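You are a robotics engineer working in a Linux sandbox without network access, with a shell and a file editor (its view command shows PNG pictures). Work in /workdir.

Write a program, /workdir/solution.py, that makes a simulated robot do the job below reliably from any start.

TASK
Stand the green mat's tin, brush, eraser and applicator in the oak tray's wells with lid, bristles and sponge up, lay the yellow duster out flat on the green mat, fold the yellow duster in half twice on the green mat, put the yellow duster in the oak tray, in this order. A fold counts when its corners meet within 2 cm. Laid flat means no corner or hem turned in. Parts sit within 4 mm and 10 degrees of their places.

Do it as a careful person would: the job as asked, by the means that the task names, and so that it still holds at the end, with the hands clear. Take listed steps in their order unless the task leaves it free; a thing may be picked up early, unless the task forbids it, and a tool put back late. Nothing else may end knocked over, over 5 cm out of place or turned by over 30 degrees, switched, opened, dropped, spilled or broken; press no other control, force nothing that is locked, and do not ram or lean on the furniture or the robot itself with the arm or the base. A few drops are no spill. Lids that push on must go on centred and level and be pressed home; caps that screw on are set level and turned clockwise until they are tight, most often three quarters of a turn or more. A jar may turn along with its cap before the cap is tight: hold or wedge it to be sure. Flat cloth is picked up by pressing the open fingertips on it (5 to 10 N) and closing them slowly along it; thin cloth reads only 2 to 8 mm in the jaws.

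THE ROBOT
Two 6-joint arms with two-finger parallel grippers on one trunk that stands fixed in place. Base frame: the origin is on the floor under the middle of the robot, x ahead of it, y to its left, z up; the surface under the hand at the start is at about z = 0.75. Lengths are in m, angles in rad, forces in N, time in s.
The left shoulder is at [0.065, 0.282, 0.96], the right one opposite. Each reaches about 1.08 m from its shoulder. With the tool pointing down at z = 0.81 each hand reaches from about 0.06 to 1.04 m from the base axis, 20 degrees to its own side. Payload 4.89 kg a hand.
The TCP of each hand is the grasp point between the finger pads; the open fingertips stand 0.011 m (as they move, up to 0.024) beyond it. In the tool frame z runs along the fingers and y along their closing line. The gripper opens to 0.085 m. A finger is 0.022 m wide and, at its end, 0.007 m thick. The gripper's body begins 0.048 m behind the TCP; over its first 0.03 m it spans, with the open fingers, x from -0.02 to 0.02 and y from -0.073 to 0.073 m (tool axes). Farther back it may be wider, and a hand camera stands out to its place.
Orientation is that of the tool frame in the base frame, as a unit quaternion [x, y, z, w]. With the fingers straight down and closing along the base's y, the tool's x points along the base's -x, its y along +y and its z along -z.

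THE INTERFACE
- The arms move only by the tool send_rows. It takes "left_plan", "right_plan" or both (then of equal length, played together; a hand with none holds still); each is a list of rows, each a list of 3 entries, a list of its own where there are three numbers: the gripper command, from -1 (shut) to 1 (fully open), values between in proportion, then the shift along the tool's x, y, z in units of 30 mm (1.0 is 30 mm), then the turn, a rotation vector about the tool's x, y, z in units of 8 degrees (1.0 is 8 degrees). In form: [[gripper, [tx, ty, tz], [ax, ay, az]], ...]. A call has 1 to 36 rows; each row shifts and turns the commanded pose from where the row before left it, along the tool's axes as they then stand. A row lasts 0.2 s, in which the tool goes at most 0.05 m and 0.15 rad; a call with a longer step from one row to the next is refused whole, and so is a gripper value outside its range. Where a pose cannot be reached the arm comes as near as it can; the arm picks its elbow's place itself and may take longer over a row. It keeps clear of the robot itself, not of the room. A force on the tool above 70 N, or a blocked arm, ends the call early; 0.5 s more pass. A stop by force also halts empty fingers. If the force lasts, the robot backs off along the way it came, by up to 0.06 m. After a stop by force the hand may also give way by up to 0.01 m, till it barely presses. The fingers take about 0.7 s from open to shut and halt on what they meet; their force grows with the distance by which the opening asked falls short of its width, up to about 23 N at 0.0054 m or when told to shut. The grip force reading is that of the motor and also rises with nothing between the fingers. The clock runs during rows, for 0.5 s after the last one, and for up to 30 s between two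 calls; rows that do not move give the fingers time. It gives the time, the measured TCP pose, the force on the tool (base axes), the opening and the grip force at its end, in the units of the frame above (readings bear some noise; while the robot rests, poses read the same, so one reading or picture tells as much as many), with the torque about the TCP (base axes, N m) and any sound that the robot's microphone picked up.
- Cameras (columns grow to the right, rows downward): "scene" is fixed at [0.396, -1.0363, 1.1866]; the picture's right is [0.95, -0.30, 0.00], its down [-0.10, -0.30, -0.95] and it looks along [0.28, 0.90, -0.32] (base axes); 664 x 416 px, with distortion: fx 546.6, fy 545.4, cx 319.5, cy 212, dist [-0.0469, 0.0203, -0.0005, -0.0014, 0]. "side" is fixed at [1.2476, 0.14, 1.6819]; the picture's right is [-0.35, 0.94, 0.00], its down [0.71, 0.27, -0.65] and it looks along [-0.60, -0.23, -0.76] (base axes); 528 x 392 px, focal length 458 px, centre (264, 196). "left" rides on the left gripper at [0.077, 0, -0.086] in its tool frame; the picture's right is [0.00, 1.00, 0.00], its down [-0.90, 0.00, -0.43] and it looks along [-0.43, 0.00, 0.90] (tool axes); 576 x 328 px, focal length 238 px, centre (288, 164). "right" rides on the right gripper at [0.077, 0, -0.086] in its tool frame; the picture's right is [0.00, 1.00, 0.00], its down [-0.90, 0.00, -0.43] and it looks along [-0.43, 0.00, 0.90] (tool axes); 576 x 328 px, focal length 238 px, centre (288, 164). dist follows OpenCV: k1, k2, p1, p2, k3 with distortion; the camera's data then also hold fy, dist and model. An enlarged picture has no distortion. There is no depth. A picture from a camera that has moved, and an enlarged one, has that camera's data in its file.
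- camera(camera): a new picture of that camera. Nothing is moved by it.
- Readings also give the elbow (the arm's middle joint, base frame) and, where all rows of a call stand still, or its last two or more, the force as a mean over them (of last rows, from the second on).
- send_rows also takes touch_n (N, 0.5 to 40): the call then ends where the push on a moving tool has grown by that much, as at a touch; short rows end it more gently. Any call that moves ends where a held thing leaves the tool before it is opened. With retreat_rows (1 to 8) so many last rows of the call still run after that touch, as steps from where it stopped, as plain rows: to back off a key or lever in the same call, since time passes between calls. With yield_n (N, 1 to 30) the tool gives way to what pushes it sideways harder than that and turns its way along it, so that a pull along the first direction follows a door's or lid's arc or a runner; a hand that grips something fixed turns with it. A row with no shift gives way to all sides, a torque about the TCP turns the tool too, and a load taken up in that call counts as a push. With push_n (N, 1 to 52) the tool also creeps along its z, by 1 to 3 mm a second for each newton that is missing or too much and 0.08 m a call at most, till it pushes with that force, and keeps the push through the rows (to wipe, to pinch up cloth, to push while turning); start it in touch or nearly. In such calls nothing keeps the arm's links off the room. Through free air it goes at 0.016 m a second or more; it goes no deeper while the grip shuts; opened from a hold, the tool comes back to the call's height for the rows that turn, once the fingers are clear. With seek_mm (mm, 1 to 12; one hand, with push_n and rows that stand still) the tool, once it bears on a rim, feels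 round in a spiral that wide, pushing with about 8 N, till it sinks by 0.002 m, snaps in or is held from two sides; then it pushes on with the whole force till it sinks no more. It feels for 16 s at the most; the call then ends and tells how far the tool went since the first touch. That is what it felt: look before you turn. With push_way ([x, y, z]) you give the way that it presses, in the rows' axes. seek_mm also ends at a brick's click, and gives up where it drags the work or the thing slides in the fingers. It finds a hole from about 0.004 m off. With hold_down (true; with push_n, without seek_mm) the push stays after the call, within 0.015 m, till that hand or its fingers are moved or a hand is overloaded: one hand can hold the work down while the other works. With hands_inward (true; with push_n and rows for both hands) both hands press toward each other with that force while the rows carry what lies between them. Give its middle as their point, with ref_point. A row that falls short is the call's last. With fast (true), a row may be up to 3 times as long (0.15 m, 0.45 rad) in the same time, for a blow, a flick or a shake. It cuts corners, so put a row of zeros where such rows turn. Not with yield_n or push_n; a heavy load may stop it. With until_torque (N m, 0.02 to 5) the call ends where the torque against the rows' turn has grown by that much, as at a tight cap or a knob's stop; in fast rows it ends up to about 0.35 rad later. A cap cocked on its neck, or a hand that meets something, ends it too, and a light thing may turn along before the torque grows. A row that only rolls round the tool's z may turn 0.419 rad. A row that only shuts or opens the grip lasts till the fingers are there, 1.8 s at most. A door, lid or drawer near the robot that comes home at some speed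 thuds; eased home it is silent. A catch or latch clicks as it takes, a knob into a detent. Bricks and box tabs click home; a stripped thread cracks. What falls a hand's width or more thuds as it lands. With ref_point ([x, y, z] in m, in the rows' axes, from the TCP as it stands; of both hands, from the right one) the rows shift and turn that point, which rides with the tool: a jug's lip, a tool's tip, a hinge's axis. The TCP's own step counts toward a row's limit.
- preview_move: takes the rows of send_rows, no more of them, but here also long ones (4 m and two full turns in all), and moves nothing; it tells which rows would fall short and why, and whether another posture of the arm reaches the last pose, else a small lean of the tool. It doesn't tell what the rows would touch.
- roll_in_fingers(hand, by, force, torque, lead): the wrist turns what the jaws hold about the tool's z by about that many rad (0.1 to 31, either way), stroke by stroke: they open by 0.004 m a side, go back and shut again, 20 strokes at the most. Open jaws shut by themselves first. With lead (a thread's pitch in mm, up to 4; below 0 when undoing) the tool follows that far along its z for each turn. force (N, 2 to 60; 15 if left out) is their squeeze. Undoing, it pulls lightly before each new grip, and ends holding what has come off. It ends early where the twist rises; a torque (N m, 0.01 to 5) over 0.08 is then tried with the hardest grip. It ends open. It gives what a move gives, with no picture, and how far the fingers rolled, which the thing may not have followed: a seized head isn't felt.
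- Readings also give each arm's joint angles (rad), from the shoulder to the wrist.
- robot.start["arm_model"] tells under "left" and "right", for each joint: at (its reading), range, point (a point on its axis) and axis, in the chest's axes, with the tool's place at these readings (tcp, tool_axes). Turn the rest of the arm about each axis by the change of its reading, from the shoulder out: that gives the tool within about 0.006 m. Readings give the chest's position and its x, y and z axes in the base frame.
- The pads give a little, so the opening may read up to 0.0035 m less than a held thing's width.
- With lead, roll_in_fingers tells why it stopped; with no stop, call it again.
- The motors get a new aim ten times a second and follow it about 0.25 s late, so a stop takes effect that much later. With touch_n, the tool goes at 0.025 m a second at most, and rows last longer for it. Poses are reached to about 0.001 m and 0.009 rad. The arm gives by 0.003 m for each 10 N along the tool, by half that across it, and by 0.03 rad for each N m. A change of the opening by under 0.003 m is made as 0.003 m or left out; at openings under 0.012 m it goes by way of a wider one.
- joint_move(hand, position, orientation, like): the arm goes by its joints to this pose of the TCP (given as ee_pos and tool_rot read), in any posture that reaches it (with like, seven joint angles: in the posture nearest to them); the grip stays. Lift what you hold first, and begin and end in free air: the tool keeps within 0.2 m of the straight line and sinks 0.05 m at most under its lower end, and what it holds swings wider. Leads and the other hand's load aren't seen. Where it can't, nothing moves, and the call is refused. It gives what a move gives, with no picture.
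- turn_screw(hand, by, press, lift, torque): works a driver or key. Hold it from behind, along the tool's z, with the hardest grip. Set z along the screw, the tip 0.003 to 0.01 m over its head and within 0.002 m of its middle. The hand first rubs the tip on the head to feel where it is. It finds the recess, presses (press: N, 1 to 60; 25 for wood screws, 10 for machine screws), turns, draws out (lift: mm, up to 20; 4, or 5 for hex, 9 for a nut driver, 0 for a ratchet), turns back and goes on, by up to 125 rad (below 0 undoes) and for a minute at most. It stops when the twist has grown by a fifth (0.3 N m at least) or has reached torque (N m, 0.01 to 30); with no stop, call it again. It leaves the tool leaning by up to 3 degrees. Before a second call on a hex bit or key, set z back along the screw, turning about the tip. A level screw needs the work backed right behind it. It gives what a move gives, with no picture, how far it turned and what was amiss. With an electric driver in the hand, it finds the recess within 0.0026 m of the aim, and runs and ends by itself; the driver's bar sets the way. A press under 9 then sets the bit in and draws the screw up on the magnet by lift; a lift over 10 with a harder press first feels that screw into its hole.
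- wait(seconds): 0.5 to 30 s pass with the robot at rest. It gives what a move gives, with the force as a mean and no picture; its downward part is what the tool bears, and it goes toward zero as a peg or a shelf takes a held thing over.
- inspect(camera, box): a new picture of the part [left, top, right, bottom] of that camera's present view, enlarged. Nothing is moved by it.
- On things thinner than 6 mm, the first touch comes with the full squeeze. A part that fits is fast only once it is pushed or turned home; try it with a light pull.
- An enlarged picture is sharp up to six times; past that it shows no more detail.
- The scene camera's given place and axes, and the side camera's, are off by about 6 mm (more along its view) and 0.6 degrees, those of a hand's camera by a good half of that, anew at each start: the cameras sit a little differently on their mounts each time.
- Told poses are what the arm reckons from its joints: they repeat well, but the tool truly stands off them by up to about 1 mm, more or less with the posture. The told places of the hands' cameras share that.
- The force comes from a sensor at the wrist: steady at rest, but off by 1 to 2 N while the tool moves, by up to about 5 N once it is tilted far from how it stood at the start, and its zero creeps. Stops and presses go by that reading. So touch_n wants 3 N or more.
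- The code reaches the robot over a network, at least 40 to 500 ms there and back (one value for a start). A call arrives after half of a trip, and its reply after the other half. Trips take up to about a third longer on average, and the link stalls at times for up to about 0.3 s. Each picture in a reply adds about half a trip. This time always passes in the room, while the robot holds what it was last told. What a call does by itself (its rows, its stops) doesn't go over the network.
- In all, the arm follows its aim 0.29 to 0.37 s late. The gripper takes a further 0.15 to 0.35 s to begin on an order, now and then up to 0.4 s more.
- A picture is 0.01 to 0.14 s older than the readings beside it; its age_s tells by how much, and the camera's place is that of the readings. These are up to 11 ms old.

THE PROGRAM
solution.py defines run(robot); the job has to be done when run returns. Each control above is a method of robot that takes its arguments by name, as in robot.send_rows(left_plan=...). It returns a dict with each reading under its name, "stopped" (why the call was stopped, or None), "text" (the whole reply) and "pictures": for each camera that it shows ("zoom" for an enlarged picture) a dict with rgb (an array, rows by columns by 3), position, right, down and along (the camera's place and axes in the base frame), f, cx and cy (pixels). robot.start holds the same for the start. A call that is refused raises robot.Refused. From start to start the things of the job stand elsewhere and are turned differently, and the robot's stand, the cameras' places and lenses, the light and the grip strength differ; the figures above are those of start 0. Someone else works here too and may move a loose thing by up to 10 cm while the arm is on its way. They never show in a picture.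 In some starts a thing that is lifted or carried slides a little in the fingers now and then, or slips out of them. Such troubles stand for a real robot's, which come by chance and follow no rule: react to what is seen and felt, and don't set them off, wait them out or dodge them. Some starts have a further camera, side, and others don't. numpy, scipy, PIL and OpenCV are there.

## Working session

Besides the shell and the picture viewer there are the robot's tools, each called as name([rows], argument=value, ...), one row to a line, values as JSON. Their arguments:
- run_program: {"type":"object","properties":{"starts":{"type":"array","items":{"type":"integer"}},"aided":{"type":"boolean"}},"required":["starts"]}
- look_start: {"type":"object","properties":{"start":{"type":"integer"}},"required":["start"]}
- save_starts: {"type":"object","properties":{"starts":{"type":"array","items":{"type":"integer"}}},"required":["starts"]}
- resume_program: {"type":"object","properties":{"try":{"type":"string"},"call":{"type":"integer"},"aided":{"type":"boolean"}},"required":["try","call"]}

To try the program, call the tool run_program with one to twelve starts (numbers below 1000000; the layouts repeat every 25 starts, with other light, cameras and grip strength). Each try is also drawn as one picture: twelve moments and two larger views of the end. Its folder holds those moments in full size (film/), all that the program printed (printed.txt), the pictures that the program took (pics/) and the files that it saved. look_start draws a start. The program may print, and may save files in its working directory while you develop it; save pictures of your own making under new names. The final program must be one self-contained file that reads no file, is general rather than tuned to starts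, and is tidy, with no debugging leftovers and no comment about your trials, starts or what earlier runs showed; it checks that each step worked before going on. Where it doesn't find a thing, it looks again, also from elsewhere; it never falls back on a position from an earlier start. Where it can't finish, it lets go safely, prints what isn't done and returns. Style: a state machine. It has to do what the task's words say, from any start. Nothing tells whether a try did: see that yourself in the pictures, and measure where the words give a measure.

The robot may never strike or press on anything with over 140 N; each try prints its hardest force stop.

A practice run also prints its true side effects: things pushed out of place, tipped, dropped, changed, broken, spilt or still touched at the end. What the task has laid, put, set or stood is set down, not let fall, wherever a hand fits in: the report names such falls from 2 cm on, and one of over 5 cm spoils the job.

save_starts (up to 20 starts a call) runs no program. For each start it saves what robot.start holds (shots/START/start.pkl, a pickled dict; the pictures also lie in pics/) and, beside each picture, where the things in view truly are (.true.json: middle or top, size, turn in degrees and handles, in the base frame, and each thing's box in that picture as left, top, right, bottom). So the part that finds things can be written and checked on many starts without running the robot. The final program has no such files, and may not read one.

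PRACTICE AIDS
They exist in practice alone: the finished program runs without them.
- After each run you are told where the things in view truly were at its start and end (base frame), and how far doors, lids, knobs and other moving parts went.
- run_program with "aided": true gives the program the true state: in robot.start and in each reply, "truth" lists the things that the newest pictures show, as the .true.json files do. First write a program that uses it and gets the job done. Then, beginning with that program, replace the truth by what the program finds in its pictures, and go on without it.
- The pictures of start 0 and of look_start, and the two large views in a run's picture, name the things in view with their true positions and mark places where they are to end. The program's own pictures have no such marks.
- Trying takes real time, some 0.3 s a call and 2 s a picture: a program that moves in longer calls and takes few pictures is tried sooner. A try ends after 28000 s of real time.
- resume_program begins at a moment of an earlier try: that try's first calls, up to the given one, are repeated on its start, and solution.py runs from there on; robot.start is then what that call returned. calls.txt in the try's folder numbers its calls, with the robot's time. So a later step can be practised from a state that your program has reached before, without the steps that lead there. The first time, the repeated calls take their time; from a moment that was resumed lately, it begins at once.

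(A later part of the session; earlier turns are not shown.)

```bash
cd /workdir/dev; cat p9_job.py; cat dbg.py; cat offc.py; cat rs.py
```

```text
from p8_duster import *  # build: drop


# ---------------------------------------------------------------- the job

class Job:
    """The job as a state machine: each state does one step, checks it, and gives the state that comes next."""

    def __init__(self, robot):
        self.rig = Rig(robot)
        self.eyes = Eyes(self.rig)
        self.kit = self.duster = None
        self.visits = {}
        self.shape = None           # the duster's frame, size and corners, when it lies square
        self.heading = 0.0          # of the duster's edges, as last laid
        self.lays = 0               # since it last hung by a corner
        self.undone = ["the kit is not in its wells", "the duster is not laid flat",
                       "the duster is not folded twice", "the duster is not in the tray"]
        self.reached = 0
        # For each state: how often it may be tried, and the state that follows a setback in it.
        self.rules = {
            self.survey: (6, self.survey),
            self.stow: (20, self.stow),
            self.check_kit: (6, self.check_kit),
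            self.prepare: (4, self.prepare),
            self.spread: (9, self.spread),
            self.lay_out: (24, self.lay_out),
            self.smooth: (10, self.lay_out),
            self.fold: (5, self.lay_out),
            self.put_away: (6, self.find_stack),
            self.find_stack: (6, self.spread),
            self.check_tray: (8, self.spread),
            self.finish: (3, self.finish),
        }

    def run(self):
        state = self.survey
        while state:
            limit, fallback = self.rules[state]
            self.visits[state] = self.visits.get(state, 0) + 1
            if self.visits[state] > limit:
                break
            note("STATE", state.__name__)  # dbg
            if self.rig.robot.time > 950: break  # dbg
            try:
                state = state()
            except (Setback, self.rig.robot.Refused) as why:
                print(f"{state.__name__}: {why}")
                note("SETBACK", why); self.duster and truth(self.rig, "setback")  # dbg
                self.free_hands()
                state = fallback
        with contextlib.suppress(Setback, self.rig.robot.Refused):
            self.eyes.rest()
        for part in self.undone[self.reached:]:
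            print("Not done:", part)

    def free_hands(self):
        with contextlib.suppress(Setback, self.rig.robot.Refused):
            if self.duster:
                self.duster.let_go()

    def survey(self):
        """Finds the mat and the tray, each time from other places."""
        shift = np.array([(0.0, 0.0), (0.06, -0.1), (0.06, 0.1)][(self.visits[self.survey] - 1) % 3])
        mat = spot_mat(self.eyes.overview({hand: shift + (0.57, 0.22 * SIDE[hand] - 0.05) for hand in HANDS}))
        tray = mat and spot_tray(self.eyes.overview({"left": mat.out(shift + (-0.15, 0.2))}))
        if not tray:
            raise Setback("the mat and the tray were not both found")
        note("mat", mat.centre, mat.angle, "tray", tray.centre, tray.angle)  # dbg
        self.kit = Kit(self.rig, self.eyes, mat, tray)
        return self.stow

    def stow(self):
        name = next(name for name in ITEMS if name not in self.kit.stowed)
        self.kit.survey()
        self.kit.stow(name)
        return self.stow if len(self.kit.stowed) < len(ITEMS) else self.check_kit

    def check_kit(self):
        self.reached = 1
        return self.prepare

    def prepare(self):
        """Gets both cameras and the chart of the mat ready for the duster."""
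        for hand in HANDS:
            self.kit.calibrate(hand)
        self.duster = Duster(self.rig, self.eyes, self.kit)
        self.duster.chart_mat()
        import pickle; pickle.dump((self.eyes.error, self.eyes.balance, {h: self.rig.robot.start["pictures"][h] for h in HANDS}, (self.kit.mat.centre, self.kit.mat.angle), (self.kit.tray.centre, self.kit.tray.angle), self.duster.floor.rgb, self.duster.room), open("state.pkl", "wb"))  # dbg
        return self.spread

    def spread(self):
        """Opens the duster out in the air and lays it down as a triangle."""
        self.reached, self.lays, self.heading = 1, 0, self.kit.mat.angle
        self.duster.lay_diagonal(self.duster.pick_up(by_tip=self.visits[self.spread] % 3 > 0))
        return self.lay_out

    def lay_out(self):
        """Lays the duster out by a hem, unless it lies flat on the mat already."""
        duster, self.reached = self.duster, 1
        duster.see(0.2, self.heading)
        self.shape = duster.square(HEM, self.kit.mat.angle + 0.3, 0.016)
        if self.shape and duster.on_mat(self.shape[2]) and self.lays:
            return self.smooth
        return self.lay_again()

    def lay_again(self):
        hem = self.duster.best_hem()
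        if hem is None or self.lays >= 5:
            return self.spread
        self.lays += 1
        self.heading = self.duster.lay_by_hem(hem)
        return self.lay_out

    def smooth(self):
        """Presses the corners down and checks that no corner or hem is turned in."""
        duster, (frame, _, corners) = self.duster, self.shape
        for corner in corners:
            duster.smooth(corner, unit(frame.centre - corner))
        duster.see(0.18, frame.angle)
        self.shape = duster.square(HEM, frame.angle, 0.009)
        if not self.shape or not duster.on_mat(self.shape[2]):
            return self.lay_again()
        self.reached = 2
        return self.fold

    def fold(self):
        duster, self.lays = self.duster, 0
        duster.take_double_corner(duster.fold_across(self.shape[2]))
        duster.fold_along()
        return self.find_stack

    def find_stack(self):
        """Checks that the duster lies folded on the mat."""
        duster = self.duster
        duster.see(0.1, self.kit.mat.angle)
        self.shape = duster.square(HEM / 2, self.kit.mat.angle, 0.016)
        if not self.shape or not duster.on_mat(self.shape[2]):
            return self.spread
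        self.reached = 3
        return self.put_away

    def put_away(self):
        self.kit.refit_tray("left")
        self.duster.put_away(*self.shape[:2])
        return self.check_tray

    def check_tray(self):
        duster = self.duster
        duster.see(0.11, self.kit.tray.angle)
        self.shape = duster.square(HEM / 2, self.kit.tray.angle, 0.018)
        if not self.shape:
            return self.spread
        return self.finish

    def finish(self):
        self.reached = 4
        return None


def run(robot):
    robot = Spy(robot)  # dbg
    Job(robot).run()
import json, time, numpy as np, cv2, os
class Spy:
    """logs calls"""
    def __init__(s,robot):
        s._r=robot; s.start=robot.start; s.Refused=robot.Refused; s.n=0; s.f=open('log.txt','w'); s.truth={}; s.t0=time.time(); s._note(robot.start); s.time=robot.start.get('time',0)
    def _note(s,r):
        for t in r.get('truth',[]) or []:
            if 'centre' in t: s.truth[t['name']]=t
        s.time=r.get('time',getattr(s,'time',0))
    def __getattr__(s,name):
        fn=getattr(s._r,name)
        def call(**kw):
            s.n+=1; t=time.time()
            r=fn(**kw); s._note(r)
            short={k:(len(v) if k.endswith('_plan') else v) for k,v in kw.items()}
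            keys=[k for k in r if k not in('text','truth','pictures') and not any(x in k for x in('elbow','chest','allow','torque','tool_rot','angles'))]
            s.f.write(f'{s.n} {name} {short} real={time.time()-t:.1f} '+' '.join(f'{k}={r[k]}' for k in keys)+'\n'); s.f.flush()
            return r
        return call
    def thing(s,name):
        return next(t for n,t in s.truth.items() if name in n)
def cl(rig,tag,cam='side'):
    r=rig.robot.camera(camera=cam); t=rig.robot.thing('duster')
    print('%s [call %d t=%.0f]'%(tag,rig.robot.n,rig.robot.time), t['own_corners'],t['lies_open'],t['top_z'],'gaps',rig.gap('left'),rig.gap('right'))
    return np.array(t['own_corners'])
SPY=[None]
_init=Spy.__init__
def _reg(s,robot): _init(s,robot); SPY[0]=s
Spy.__init__=_reg
def _fmt(v):
    if isinstance(v,(float,np.floating)): return '%.4g'%v if abs(v)<100 else '%.1f'%v
    if isinstance(v,(np.ndarray,list,tuple)): return '['+' '.join(_fmt(x) for x in v)+']'
    return str(v)
def note(*a):
    s=SPY[0]; line=(f'{s.n} t={s.time:.0f} ' if s else '')+' '.join(_fmt(v) for v in a)
    if s: open('notes.txt','a').write(line+'\n')
    else: print(line)
def truth(rig,tag):
    sp=rig.robot
    if not any('duster' in n for n in sp.truth): return
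    r=sp.camera(camera='scene'); t=sp.thing('duster'); C=np.array(t['own_corners'])
    d=lambda i,j:np.linalg.norm(C[i]-C[j])*1000
    note('   TRUTH',tag,np.round(C*1000).astype(int).tolist(),'open',t['lies_open'],'top',t['top_z'],'d01 12 23 30 02 13',[int(round(d(*k))) for k in((0,1),(1,2),(2,3),(3,0),(0,2),(1,3))])
    return C
from off import *
from p8_duster import *
import pickle,subprocess
def state(run): return pickle.load(open(f'/workdir/runs/{run}/state.pkl','rb'))
def picat(run,call,hand=None,st=None):
    L=[l.split() for l in open(f'/workdir/runs/{run}/log.txt') if l.split()[1] in('camera','inspect')]
    fs=sorted([f for f in glob.glob(f'/workdir/runs/{run}/pics/*.png') if '/000_' not in f],key=lambda f:int(f.split('/')[-1].split('_')[0]))[-len(L):]
    k=max(i for i,l in enumerate(L) if int(l[0])<=call and 'scene' not in l[3])
    h='left' if 'left' in L[k][3] else 'right'; s=state(st or run)
    return Picture(data(fs[k]),s[0][h],s[1][h])
def draw(o,marks=(),txt=''):
    ch=o.blob.chart; im=np.ascontiguousarray(np.clip(ch.rgb,0,255).astype(np.uint8))
    ix=lambda p:tuple(int(round(v)) for v in ((np.array(p)-ch.origin)/ch.cell)[::-1])
    for p in o.line[::2]: im[ix(p)[::-1]]=(255,0,0)
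    for p,t in marks: cv2.circle(im,ix(p),3,(0,255,255),1); cv2.putText(im,t,ix(p),0,0.4,(255,255,255))
    cv2.putText(im,txt,(3,15),0,0.5,(255,0,255),1)
    return im
import pickle
def resume(robot,run,G,held=()):
    """G: the program's globals"""
    from dbg import Spy
    st=pickle.load(open(f'/workdir/runs/{run}/state.pkl','rb'))
    pickle.dump(st,open('state.pkl','wb'))
    robot=Spy(robot); robot.start=dict(robot.start); robot.start['pictures']=st[2]
    rig=G['Rig'](robot)
    for h in held: rig.asked[h]=0
    eyes=G['Eyes'](rig); eyes.error,eyes.balance=st[0],st[1]
    kit=G['Kit'](rig,eyes,G['Frame'](*st[3]),G['Frame'](*st[4]))
    d=G['Duster'](rig,eyes,kit)
    d.floor=G['Chart']([],kit.mat.out((0.0,-0.1)),0.32,0.759,0.004); d.room=st[6]
    d.place=kit.mat.out((-0.1,-0.1))
    return d
def pop():
    """next job from dev/queue (one python literal per line)"""
    L=open('/workdir/dev/queue').read().splitlines()
    open('/workdir/dev/queue','w').write('\n'.join(L[1:]))
    return eval(L[0])
```

```bash
cd /workdir/dev; cat p5_kit.py; cat p3_shapes.py
```

```text
from p4_eyes import *  # build: drop


# ---------------------------------------------------------------- stowing the kit

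class Grip:
    """A hand's hold on an item: the tool's yaw from the item's heading, and the TCP's height over its foot."""

    def __init__(self, hand, item, twist, width):
        self.hand, self.item, self.twist, self.width = hand, item, twist, width
        self.rise = item.tips + fingertip(width)

    def pose(self, frame, foot):
        return at(frame.centre, foot + self.rise), tool(frame.angle + self.twist)

    def opening(self):
        return min(OPEN, self.width + 0.011)


class Kit:
    """Finds the tin, brush, eraser and applicator and stands them in their wells."""

    def __init__(self, rig, eyes, mat, tray):
        self.rig, self.eyes, self.mat, self.tray = rig, eyes, mat, tray
        self.calibrated = set()
        self.stowed = set()
        self.places = {}            # likely frames of each item that is not in its well, the best first
        self.ground = None

    def well(self, name):
        well = ITEMS[name].well
        return Frame(self.tray.out(well.centre), self.tray.angle + well.angle)

    def level(self, xy):
        """The height of the table, the mat or the tray at this place."""
        local = self.tray.into(xy)
        if TRAY.beyond(local) < 0:
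            return BLOCK_Z if local[0] < BLOCK_END else FLOOR_Z
        return MAT_Z if MAT.beyond(self.mat.into(xy)) < 0.003 else TABLE_Z

    def wells_middle(self):
        return at(self.tray.out((-0.09, 0.0)), BLOCK_Z)

    def survey(self, shift=(0.0, 0.0)):
        """Looks over the mat's near side and notes where the tray and the loose items seem to be."""
        middle = self.mat.out((-0.13, 0.18)) + shift
        pictures = self.eyes.overview({"left": middle + (-0.02, 0.02)})
        tray = spot_tray(pictures)
        if tray and apart(tray.out((-0.09, 0.0)), self.wells_middle()[:2]) > 0.008:
            self.tray = tray
        self.ground = Chart(pictures, middle, np.array([0.3, 0.42]), MAT_Z + 0.01, 0.004)
        for name in ITEMS.keys() - self.stowed:
            shape = ITEMS[name].shape
            chart = Chart(pictures, middle, np.array([0.3, 0.42]), shape.z, 0.002)
            ranked = [(score - 5 * max(0.0, MAT.beyond(self.mat.into(frame.centre)) - 0.01)
                       - 0.2 * (TRAY.beyond(self.tray.into(frame.centre)) < 0), frame)
                      for score, frame in shape.matches(chart, 0.008, 12)]
            self.places[name] = [frame for score, frame in sorted(ranked, key=lambda m: -m[0])[:3] if score > 0.3]

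    def measure(self, hand, name, near, foot=MAT_Z):
        """Looks straight down on an item; gives its exact frame and the picture, or None for the frame."""
        shape = ITEMS[name].shape
        z = shape.z + foot - MAT_Z
        for _ in range(3):
            picture = self.eyes.peer(hand, at(near, z), 0.22, shape.size[0] / 2 + 0.035)
            found = shape.matches(Chart([picture], near, 0.1, z, 0.001), 0.005, 4)
            if not found or found[0][0] < 0.55:
                break
            edge = shape.edge + [0, 0, foot - MAT_Z, 0, 0]
            frame, rise, share = fit_edges([picture], [found[0][1]], edge, shape.contrast, [0.0], 0.02)
            note("measure", name, hand, found[0][0], frame.centre * 1000, math.degrees(frame.angle), rise * 1000, share)  # dbg
            if apart(frame.centre, near) > 0.012:
                near = frame.centre
            elif share > 0.55 and abs(rise[0]) < 0.02:
                return frame, picture
            else:
                break
        return None, picture

    def hand_for(self, name, place):
        def strain(hand):
            return max(posture(hand, at(xy, 0.82), tool())[0] for xy in (place, self.well(name).centre))
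        return "left" if strain("left") < max(MAX_SPAN - 0.02, strain("right")) else "right"

    def calibrate(self, hand):
        if hand not in self.calibrated:
            self.tray = self.eyes.calibrate(hand, self.tray)
            self.calibrated.add(hand)

    def refit_tray(self, hand):
        self.calibrate(hand)
        picture = self.eyes.peer(hand, self.wells_middle(), 0.22, 0.1)
        tray, _, share = fit_tray([picture], self.tray, 0.012)
        note("tray", hand, tray.centre * 1000, tray.angle, share)  # dbg
        if share < 0.2:
            raise Setback("the tray is not where it was")
        self.tray = tray

    def choose_grip(self, hand, name, frame, picture):
        """The grip that leaves the fingers most room, and the frames of the item before and after."""
        item, well = ITEMS[name], self.well(name)
        chart = Chart([picture], frame.centre, 0.08, MAT_Z + 0.02, 0.001)
        clutter = chart.seen & ~chart.bare & (item.shape.beyond(frame.into(chart.xy)) > 0.004)
        room = ndimage.distance_transform_edt(~clutter) * chart.cell
        grip = Grip(hand, item, 0.0, item.shape.size[-1])
        pads = np.array([(x, side * (grip.opening() / 2 + y))
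                         for x in (-0.011, 0, 0.011) for y in (0.002, 0.01) for side in (-1, 1)])

        def roll(angle):
            return abs(wrap(angle - heading(outward(hand, frame.centre))))

        def merit(angle):
            return min(0.006, chart.value(room, Frame(frame.centre, angle).out(pads)).min()) - 0.0005 * roll(angle)

        steps = 18 if item.shape.round else 2
        start = max(frame.angle + np.arange(steps) * 2 * math.pi / steps, key=merit)
        square = self.tray.angle if item.shape.round else well.angle
        end = min((square, square + math.pi), key=lambda angle: abs(wrap(angle - start)) + roll(angle))
        return grip, Frame(frame.centre, start), Frame(well.centre, end)

    def holding(self, grip):
        return abs(self.rig.gap(grip.hand) + 0.001 - grip.width) < 0.0045

    def still_there(self, hand, item, frame, foot):
        """Whether the item is seen at its place from close over it."""
        top = at(frame.centre, foot + item.height)
        picture = self.eyes.look(hand, top, item.shape.size[0] / 2 + 0.02)
        seeming = picture.ground(picture.pixels(at(frame.centre, foot)), top[2])[:2] - frame.centre
        found = item.shape.matches(Chart([picture], top, 0.08, top[2], 0.001), 0.005, 12, seeming)
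        note("before taking", [(s, (f.centre - frame.centre) * 1000) for s, f in found[:1]])  # dbg
        slack = 0.005 + 0.1 * item.shape.size[0]
        return any(score > 0.45 and apart(match.centre, frame.centre) < slack for score, match in found)

    def take(self, grip, frame, foot):
        rig, hand = self.rig, grip.hand
        top = foot + grip.item.height - grip.item.tips
        self.eyes.travel({hand: grip.pose(frame, top + 0.03)}, grip.opening())
        if not self.still_there(hand, grip.item, frame, foot):
            raise Setback("it has been moved")
        rig.settle(hand, grip.pose(frame, top + 0.01))
        if self.lower(grip, foot, 0.004, 6) > foot + 0.003:
            raise Setback("the fingers met something on the way down")
        rig.fingers([hand], [0.0, 0.0])
        note("took", rig.gap(hand), rig.force(hand))  # dbg
        if not self.holding(grip):
            self.let_go(grip)
            raise Setback("the fingers did not close on it")

    def carry(self, name, grip, start, goal):
        """Carries the item no higher than the things along its way demand."""
        way = np.linspace(start.centre, goal.centre, 30)
        others = [(other, self.well(other)) for other in self.stowed]
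        others += [(other, frames[0]) for other, frames in self.places.items()
                   if frames and other != name and other not in self.stowed]
        margin = max(grip.item.shape.size[0] / 2, grip.width / 2 + 0.01) + 0.012
        z = max([BLOCK_Z + 0.006] + [FLOOR_Z + ITEMS[other].height for other, frame in others
                            if ITEMS[other].shape.beyond(frame.into(way)).min() < margin]) + 0.013
        stopped = self.rig.go(grip.hand, *[grip.pose(start, z)] * 3, grip.pose(goal, z), step=0.02)
        note("carried", z, stopped, self.rig.gap(grip.hand))  # dbg
        if not self.holding(grip):
            raise Setback("it slipped out of the fingers")
        if stopped:
            self.rig.go(grip.hand, (self.rig.aim[grip.hand][0] + 0.02 * UP, self.rig.aim[grip.hand][1]),
                        grip.pose(goal, z + 0.02), step=0.02)

    def lower(self, grip, foot, step=0.0015, touch_n=4):
        """Lowers the hand until it bears on something; gives the height of the item's foot."""
        p, rot = self.rig.aim[grip.hand]
        drop = self.rig.pose(grip.hand)[0][2] - grip.rise - foot
        self.rig.go(grip.hand, (p - drop * UP, rot), step=step, touch_n=touch_n)
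        return self.rig.pose(grip.hand)[0][2] - grip.rise

    def let_go(self, grip):
        rig, hand = self.rig, grip.hand
        rig.fingers([hand], [max(rig.gap(hand), grip.width) + 0.008] * 2)
        p, rot = rig.aim[hand]
        rig.go(hand, (p + 0.06 * UP, rot), step=0.015)

    def set_aside(self, name, grip, start):
        """Stands the item on the nearest free part of the mat."""
        room = ndimage.distance_transform_edt(self.ground.green) * self.ground.cell
        need = max(grip.item.shape.size[0] / 2 + 0.012, grip.width / 2 + 0.02)
        cost = np.linalg.norm(self.ground.xy - start.centre, axis=-1) + 30 * np.maximum(0, need - room)
        spot = Frame(self.ground.place(np.unravel_index(cost.argmin(), cost.shape)), start.angle)
        self.carry(name, grip, start, spot)
        self.lower(grip, MAT_Z - 0.025)
        self.let_go(grip)

    def insert(self, grip, goal):
        """Lowers the item into its well, feeling for it if it lands on the rim; tells whether it is in."""
        rig, hand = self.rig, grip.hand
        picture = self.eyes.look(hand)  # dbg
        tray, _, share = fit_tray([picture], self.tray, 0.006)  # dbg
        note("hover tray", (tray.out(grip.item.well.centre) - goal.centre) * 1000, share)  # dbg
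        rig.settle(hand, grip.pose(goal, BLOCK_Z + 0.012))
        first = foot = self.lower(grip, FLOOR_Z - 0.003)
        note("lowered", foot, rig.force(hand), (rig.pose(hand)[0][:2] - goal.centre) * 1000)  # dbg
        if foot > FLOOR_Z + 0.002:
            feel = {"seek_mm": 3} if foot > BLOCK_Z - 0.004 else {"yield_n": 1.5}
            rig.play({hand: [rig.aim[hand]] * 8}, push_n=7, **feel)
            foot = rig.pose(hand)[0][2] - grip.rise
            note("sought", feel, foot, rig.reply["stopped"], (rig.pose(hand)[0][:2] - goal.centre) * 1000)  # dbg
        return foot < BLOCK_Z - 0.006 or foot < first - 0.007

    def seated(self, hand, name):
        """Whether the item is seen to stand in its well, the right way up."""
        shape = ITEMS[name].shape
        z = shape.z + FLOOR_Z - MAT_Z
        picture = self.eyes.peer(hand, at(self.well(name).centre, z), 0.22, 0.09)
        tray, _, share = fit_tray([picture], self.tray, 0.012)
        self.tray = tray if share > 0.15 else self.tray
        well = self.well(name)
        frame, rise, share = fit_edges([picture], [well], shape.edge + [0, 0, FLOOR_Z - MAT_Z, 0, 0],
                                       shape.contrast, [0.0], 0.02)
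        chart = Chart([picture], well.centre, 0.06, z, 0.001)
        filled = getattr(chart, shape.colour)[shape.beyond(well.into(chart.xy)) < -0.002].mean()
        note("seated", name, (frame.centre - well.centre) * 1000, np.array(rise) * 1000, share, filled)  # dbg
        return filled > 0.6 and share > 0.5 and apart(frame.centre, well.centre) < 0.003 and abs(rise[0]) < 0.008

    def stow(self, name):
        """One try at taking an item from where it stands to its well."""
        for place in self.places[name]:
            hand = self.hand_for(name, place.centre)
            if place is self.places[name][0] or hand not in self.calibrated:
                self.refit_tray(hand)
            outside = MAT.beyond(self.mat.into(place.centre))
            foot = (TABLE_Z if outside > 0.003 else MAT_Z) + ITEMS[name].stand
            frame, picture = self.measure(hand, name, place.centre, foot)
            if frame:
                break
        else:
            raise Setback("it was not found")
        grip, start, goal = self.choose_grip(hand, name, frame, picture)
        self.take(grip, start, foot)
        if MAT.beyond(self.mat.into(start.centre)) > -0.006:
            self.set_aside(name, grip, start)
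            raise Setback("it had to be stood level on the mat first")
        self.carry(name, grip, start, goal)
        if not self.insert(grip, goal):
            grip.rise += min(0.015, self.rig.pose(hand)[0][2] - grip.rise - FLOOR_Z)
            self.set_aside(name, grip, goal)
            raise Setback("it did not go into its well")
        self.let_go(grip)
        if not self.seated(hand, name):
            raise Setback("it does not stand in its well")
        self.stowed.add(name)
from p2_vision import *  # build: drop


# ---------------------------------------------------------------- the mat, the tray and the kit

TABLE_Z, MAT_Z = 0.750, 0.759
FLOOR_Z, BLOCK_Z, WALL_Z = MAT_Z + 0.006, MAT_Z + 0.018, MAT_Z + 0.030
BLOCK_END = -0.054          # in the tray's frame: the wells lie before this, the compartment behind
COMPARTMENT = np.array([0.046, 0.0])


def line_edge(start, end, z, margin=0.003):
    """Points on a level edge: x, y, z, then the direction to the left of its run."""
    start, end = np.array(start), np.array(end)
    way, length = unit(end - start), apart(start, end)
    return [[*(start + way * s), z, *across(way)]
            for s in np.linspace(margin, length - margin, max(5, round(length / 0.004)))]


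class Shape:
    """A disc (size: diameter) or a rectangle (size: length, width) of one colour, at the level z."""

    def __init__(self, size, z, colour=None, contrast=None, blunt=0.003):
        self.size, self.z, self.colour, self.contrast = np.array(size), z, colour, contrast
        self.round = len(size) == 1
        if self.round:
            ways = [along(a) for a in np.linspace(0, 2 * math.pi, max(24, round(size[0] * 800)), endpoint=False)]
            self.edge = np.array([[*(way * size[0] / 2), z, *way] for way in ways])
        else:
            box = np.array([[-1, -1], [-1, 1], [1, 1], [1, -1]]) * self.size / 2
            self.edge = np.vstack([line_edge(box[k - 1], box[k], z, blunt) for k in range(4)])

    def beyond(self, local):
        """How far points of the shape's own frame lie outside it."""
        if self.round:
            return np.linalg.norm(local, axis=-1) - self.size[0] / 2
        over = np.abs(local) - self.size / 2
        return np.linalg.norm(np.maximum(over, 0), axis=-1) + np.minimum(over.max(-1), 0)

    def matches(self, chart, ring, step=6, foot=(0.0, 0.0)):
        """Scores and frames, best first, where the shape covers its colour and has none round it.

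        Seen from aside, a thing's foot seems shifted by `foot`; its sides then count neither way.
        """
        colour = np.where(chart.seen, 2.0 * getattr(chart, self.colour) - 1.0, 0.0).astype(np.float32)
        half = math.ceil((np.linalg.norm(self.size) / 2 + ring + np.linalg.norm(foot)) / chart.cell)
        offsets = (np.moveaxis(np.indices((2 * half + 1,) * 2), 0, -1) - half) * chart.cell
        angles, fits = np.radians([0] if self.round else np.arange(-90, 90, step)), []
        for angle in angles:
            levels = [self.beyond(Frame(np.multiply(foot, t), angle).into(offsets)) for t in (0, 0.3, 0.6, 1)]
            inside, outside = levels[0] < 0, np.abs(np.min(levels, 0) - ring / 2) < ring / 2
            pattern = np.float32(inside / inside.sum() - outside / outside.sum()) / 2
            fits.append(cv2.filter2D(colour, -1, pattern, borderType=cv2.BORDER_CONSTANT))
        best = np.max(fits, 0)
        peaks = np.argwhere((best == ndimage.maximum_filter(best, half)) & (best > 0.3))
        return sorted(((float(best[i, j]), Frame(chart.place((i, j)), angles[np.argmax([f[i, j] for f in fits])]))
                       for i, j in peaks), key=lambda match: -match[0])


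class Item:
    """A piece of the kit: how it looks from above, where its well is, and how it is held."""

    def __init__(self, shape, height, tips, well, clearance, stand=0.0):
        self.shape, self.height = shape, height
        self.stand = stand                  # how far its holder raises it
        self.tips = tips                    # how far above its foot the fingertips hold it
        self.well = Frame(well, math.pi / 2)
        self.hole = Shape(clearance, BLOCK_Z)


MAT = Shape((0.44, 0.70), MAT_Z, "green")
TRAY = Shape((0.292, 0.206), BLOCK_Z + 0.006, "wood", (1, 0, 0))
ITEMS = {
    "tin": Item(Shape((0.056,), MAT_Z + 0.026, "red", (1, -1, 0)), 0.029, 0.015, (-0.0980, 0.0640), (0.0575,)),
    "brush": Item(Shape((0.100, 0.033), MAT_Z + 0.021, "bristly", blunt=0.011),
                  0.041, 0.0145, (-0.1208, -0.0381), (0.1014, 0.0340)),
    "eraser": Item(Shape((0.040, 0.016), MAT_Z + 0.043, "pale", (1, 0, 0)),
                   0.045, 0.028, (-0.0760, -0.0143), (0.0414, 0.0178)),
    "applicator": Item(Shape((0.025,), MAT_Z + 0.057, "black"),
                       0.063, 0.034, (-0.0760, -0.0731), (0.0144,), stand=0.004),
}


def tray_rims():
    """The tray's top edges, each point with the direction off the top face."""
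    rims = [np.column_stack([item.well.out(item.hole.edge[:, :2]), item.hole.edge[:, 2],
                             -item.hole.edge[:, 3:] @ item.well.axes]) for item in ITEMS.values()]
    x, y = TRAY.size / 2
    for z, way in ((BLOCK_Z, [(BLOCK_END - 0.008, -y), (-x, -y), (-x, y), (BLOCK_END - 0.008, y)]),
                   (WALL_Z, [(BLOCK_END, y), (x, y), (x, -y), (BLOCK_END, -y)])):
        rims += [line_edge(start, end, z) for start, end in zip(way, way[1:])]
    return np.vstack(rims)


RIMS = tray_rims()


def match_rims(picture, tray, reach):
    """Slides and turns the tray's frame to where its rims best match a picture; gives score and frame."""
    shifts = np.moveaxis(np.indices((25, 25)), 0, -1).reshape(-1, 2) * reach / 12 - reach
    turns = np.linspace(-1, 1, 9) * reach * 3
    pivot = tray.out((-0.1, 0.0))
    score = np.zeros((len(turns), len(shifts)))
    for z in (BLOCK_Z, WALL_Z):
        rims = RIMS[RIMS[:, 2] == z]
        chart = Chart([picture], tray.centre, 0.2, z, 0.0007)
        shade = cv2.GaussianBlur(np.log(chart.rgb[..., 0] + 8), (0, 0), 0.6 + reach * 70)
        slopes = [slope * ndimage.binary_erosion(chart.seen, iterations=3) for slope in np.gradient(shade)]
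        for k, extra in enumerate(turns):
            frame = Frame(pivot + along(tray.angle + extra) * 0.1, tray.angle + extra)
            xy, off = frame.out(rims[:, :2]) + shifts[:, None], rims[:, 3:] @ frame.axes
            drop = -sum(chart.value(slopes[i], xy) * off[:, i] for i in range(2))
            score[k] += np.clip(drop, -0.05, 0.05).sum(1)
    k, j = np.unravel_index(score.argmax(), score.shape)
    angle = tray.angle + turns[k]
    return score[k, j], Frame(pivot + along(angle) * 0.1 + shifts[j], angle)


def trace(picture, edge, frame, reach, contrast):
    """The points of an edge that a picture shows within `reach` of their places, and their pixels.

    `contrast` weighs the colours that fall across the edge; without it, any change counts.
    """
    steps = np.arange(-reach - 0.0008, reach + 0.00081, 0.0001)
    xy, off = frame.out(edge[:, :2]), edge[:, 3:] @ frame.axes
    colour, seen = 20.0, True
    for aside in (-0.0012, -0.0006, 0.0, 0.0006, 0.0012):
        line = (xy + aside * off[:, ::-1] * [-1, 1])[:, None] + steps[:, None] * off[:, None]
        rgb, clear = picture.sample(np.dstack([line, edge[:, 2:3] + 0 * steps]))
        colour, seen = colour + rgb, seen & clear.all(1)
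    slope = ndimage.gaussian_filter1d(colour / colour.max(1)[:, None, :1], 3.0, axis=1, order=1)[:, 8:-8]
    drop = -slope @ contrast if contrast else np.linalg.norm(slope, axis=-1)
    peak = drop.argmax(1)
    good = seen & (drop.max(1) > 0.008) & (peak > 0) & (peak < drop.shape[1] - 1)
    found = np.column_stack([xy + steps[peak + 8, None] * off, edge[:, 2]])
    return edge[good], picture.pixels(found[good])


def fit_edges(pictures, frames, edge, contrast, extra, scale):
    """Fits a frame to an edge that pictures show near `frames`; gives it, `extra` and the share that agrees.

    `extra` is fitted along, and expected to be of the size `scale`: one value is the height by
    which the edge stands higher than given, six are the camera's error.
    """
    def misses(values):
        frame, found = Frame(values[:2], values[2]), []
        for picture, (points, pixels) in zip(pictures, traces):
            if len(extra) == 6:
                picture.correct(values[3:])
            seen = picture.ground(pixels, points[:, 2] + (values[3] if len(extra) == 1 else 0.0))
            found.append(((frame.into(seen[:, :2]) - points[:, :2]) * points[:, 3:]).sum(1))
        return np.concatenate([*found, values[3:] / scale * 0.0002, [(values[2] - first[2]) * 1e-4]])

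    values = first = np.array([*frames[0].centre, frames[0].angle, *extra])
    for reach in (0.004, 0.003, 0.002, 0.001):
        raised = edge + np.array([0, 0, values[3] if len(extra) == 1 else 0.0, 0, 0])
        traces = [trace(picture, raised, frame, reach, contrast) for picture, frame in zip(pictures, frames)]
        traces = [(points - (raised - edge)[0], pixels) for points, pixels in traces]
        if sum(len(points) for points, _ in traces) < 12:
            return frames[0], extra, 0.0
        values = optimize.least_squares(misses, values, loss="cauchy", f_scale=reach / 4, x_scale=0.001).x
        frames = [Frame(values[:2], values[2])] * len(pictures)
    agreeing = (np.abs(misses(values)[:-len(extra) - 1]) < 0.0006).sum()
    return frames[0], values[3:], agreeing / (len(edge) * len(pictures))


def fit_tray(pictures, tray, reach, error=()):
    frames = [match_rims(picture, tray, reach)[1] for picture in pictures]
    return fit_edges(pictures, frames, RIMS, TRAY.contrast, error, np.repeat([0.004, 0.008], len(error) // 2))


def spot_tray(pictures):
    """The tray's rough frame in wide pictures, with x from the wells to the compartment, or None."""
    found = TRAY.matches(Chart(pictures, (0.8, 0.0), np.array([0.44, 0.72]), TRAY.z, 0.004), 0.02, 3)
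    if not found or found[0][0] < 0.55:
        return None
    ends = [Frame(found[0][1].centre, found[0][1].angle + half_turn) for half_turn in (0.0, math.pi)]
    return max((match_rims(picture, end, 0.02) for picture in pictures for end in ends), key=lambda m: m[0])[1]


def spot_mat(pictures):
    """The mat's frame in wide pictures, with x along its short side and away from the robot, or None."""
    chart = Chart(pictures, (0.8, -0.15), np.array([0.44, 0.72]), MAT.z, 0.002)
    for blob in chart.blobs(chart.green, trim=0.004)[:1]:
        if apart((blob.width, blob.length), MAT.size) < 0.04:
            return Frame(blob.frame.centre, wrap(blob.frame.angle + math.pi / 2, math.pi))
    return None
```

```bash
cd /workdir/dev; cat e11.py; cat pb.py; cat off.py
```

```text
from rs import resume,pop
def zoomscene(d,point,half):
    import json,glob
    c=json.load(open(sorted(glob.glob('/workdir/runs/050_start20/pics/*scene.json'))[-1]))
    from cam import project
    u,v=project(c,point)[0]; s=c['f']*half/apart(point,c['position'])
    return d.rig.robot.inspect(camera='scene',box=[int(u-1.5*s),int(v-s),int(u+1.5*s),int(v+s)])
def rel(d,tag,pic=True):
    if pic: zoomscene(d,d.tips('right')+(-0.02,-0.03,0.0),0.06)
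    d.rig.robot.camera(camera='scene'); C=np.array(d.rig.robot.thing('duster')['own_corners'])
    note(tag,'gap',d.rig.gap('right'),'F',d.rig.force('right'),'tips',d.tips('right')*1000,'x of layers top..bottom',np.round(C[[3,0,1,2],0]*1000),'y',np.round(C[[3,0,1,2],1]*1000))
def run(robot):
    bite,back,tilt,push,slide,pull=pop()
    d=resume(robot,'038_start20',globals()); note(bite,back,tilt,push,slide)
    stack,size=Frame((0.7013,-0.367),math.radians(1.19)),np.array([0.1497,0.1482])
    rig=d.rig; hand='right'; way=-stack.axes[0]; e=stack.out((size[0]/2,0)); yaw=stack.angle-math.pi/2
    if pull:
        xy=stack.out((-size[0]/2+0.03,-size[1]/2+0.022))
        d.touch_down({hand:pinch_pose(hand,xy,yaw,MAT_Z+0.005,0.0)[0]},0.0)
        rig.play({hand: [rig.aim[hand]] * 4}, push_n=pull[0])
        for _ in range(2):
            p, rot = rig.aim[hand]
            rig.play({hand:[(p+at(way*pull[1]/2*k/4,0),rot) for k in (1,2,3,4,4)]},push_n=pull[0]); rel(d,'pulled',False)
        d.shift([hand],0.03*UP); rel(d,'free')
    gap=bite+0.008
    d.touch_down({hand: pinch_pose(hand, e + way * (bite-back - gap / 2), yaw, MAT_Z+0.005, gap, way * tilt)[0]}, gap)
    rig.play({hand: [rig.aim[hand]] * 4}, push_n=3 if back else push); rel(d,'down')
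    if back:
        p, rot = rig.aim[hand]
        rig.play({hand:[(p+at(way*back*k/5,0),rot) for k in (1,2,3,4,5,5)]},push_n=3); rel(d,'stroked')
        rig.play({hand: [rig.aim[hand]] * 3}, push_n=push)
    p, rot = rig.aim[hand]; p=p-UP*push*0.0003
    gaps=list(np.repeat(list(np.linspace(gap,0.012,round((gap-0.012)/0.004)+1)[1:])+[0.0],3))+[0.0]*2
    path = [(p + at(way, -tilt) * (gap - g) / 2 + at(way,0)*slide*(gap-g)/gap - rot[:, 2] * (fingertip(g) - fingertip(gap)), rot) for g in gaps]
    rig.play({hand: path}, {hand: gaps}); rel(d,'closed')
    d.shift([hand], *[0.004 * UP] * 3,0.015*UP,step=0.005); rel(d,'lifted')
    d.shift([hand], at(-0.07*way,0),step=0.012); rel(d,'dragged')
"""pb.py COLS WIDTH RUN:tag[:from-to] ... : hand picture before each note line with the tag ('box'), or scene picture at TRUTH lines ('@hang')"""
import sys,glob,re; sys.path.insert(0,'/workdir/dev')
import cv2,numpy as np
def pics(run):
    L=[l.split() for l in open(f'/workdir/runs/{run}/log.txt') if l.split()[1] in('camera','inspect')]
    fs=sorted([f for f in glob.glob(f'/workdir/runs/{run}/pics/*.png') if '/000_' not in f],key=lambda f:int(f.split('/')[-1].split('_')[0]))
    fs=[f for f in fs]
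    return L,fs
ims=[]
W=int(sys.argv[2]); C=int(sys.argv[1])
for a in sys.argv[3:]:
    p=a.split(':'); run=p[0]; lo,hi=map(int,p[2].split('-')) if len(p)>2 else (0,99999)
    L,fs=pics(run); fs=fs[-len(L):]
    for l in open(f'/workdir/runs/{run}/notes.txt'):
        w=l.split(); n=int(w[0])
        if not lo<=n<=hi: continue
        for tag in p[1].split(','):
            if tag[0]=='@' and w[2]=='TRUTH' and w[3]==tag[1:]: k=max(i for i,x in enumerate(L) if int(x[0])<=n)
            elif w[2]==tag: k=max(i for i,x in enumerate(L) if int(x[0])<=n and 'scene' not in x[3] and 'side' not in x[3])
            else: continue
            im=cv2.imread(fs[k])
            if tag[0]=='@':
                hsv=cv2.cvtColor(im,cv2.COLOR_BGR2HSV); m=cv2.morphologyEx(cv2.inRange(hsv,(20,130,90),(32,255,255)),cv2.MORPH_OPEN,np.ones((3,3)))
                c,lab,st,cen=cv2.connectedComponentsWithStats(m)
                if c>1:
                    j=1+st[1:,4].argmax(); cx,cy=cen[j]; h=max(70,int(max(st[j,2]/1.75,st[j,3])*0.7)); w2=int(h*1.756)
                    im=cv2.getRectSubPix(im,(2*w2,2*h),(cx,cy))
            im=cv2.resize(im,(W,W*328//576),interpolation=cv2.INTER_CUBIC if im.shape[1]<W else cv2.INTER_AREA); cv2.putText(im,f'{run[9:]}:{n} {tag}',(3,16),0,0.55,(255,0,255),2); ims.append(im)
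while len(ims)%C: ims.append(ims[0]*0)
cv2.imwrite('/tmp/m.png',np.vstack([np.hstack(ims[i:i+C]) for i in range(0,len(ims),C)]))
import json,cv2,numpy as np,glob,sys,time
np.set_printoptions(suppress=True,linewidth=170)
def data(f):
    c=json.load(open(f[:-4]+'.json')); c['rgb']=cv2.imread(f)[:,:,::-1].copy(); return c
def pics(run,pat='*'): return sorted(f for f in glob.glob(f'/workdir/runs/{run}/pics/{pat}.png'))
def show(ims,cols=3,w=520):
    out=[]
    for im in ims:
        im=np.clip(im,0,255).astype(np.uint8)
        if im.ndim==2: im=np.dstack([im]*3)
        out.append(cv2.resize(im,(w,int(w*im.shape[0]/im.shape[1])),interpolation=cv2.INTER_AREA))
    H=max(i.shape[0] for i in out); out=[np.vstack([i,np.zeros((H-i.shape[0],w,3),np.uint8)]) for i in out]
    while len(out)%cols: out.append(out[0]*0)
    cv2.imwrite('/tmp/m.png',np.vstack([np.hstack(out[k:k+cols]) for k in range(0,len(out),cols)])[:,:,::-1])
def truth(s):
    T={}
    for f in glob.glob(f'/workdir/shots/{s%25}/pics/*.true.json'):
        for t in json.load(open(f))['things']:
            if 'centre' in t: T[t['name']]=t
            elif t['name']=='oak tray' and 'top' in t: T['m']=np.array(t['top'][:2])-[.108,.215]
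    return T
KEYS=dict(tin='red dubbin tin',brush='goat-hair buffing brush',eraser='suede eraser',applicator='sponge-tipped applicator')
```

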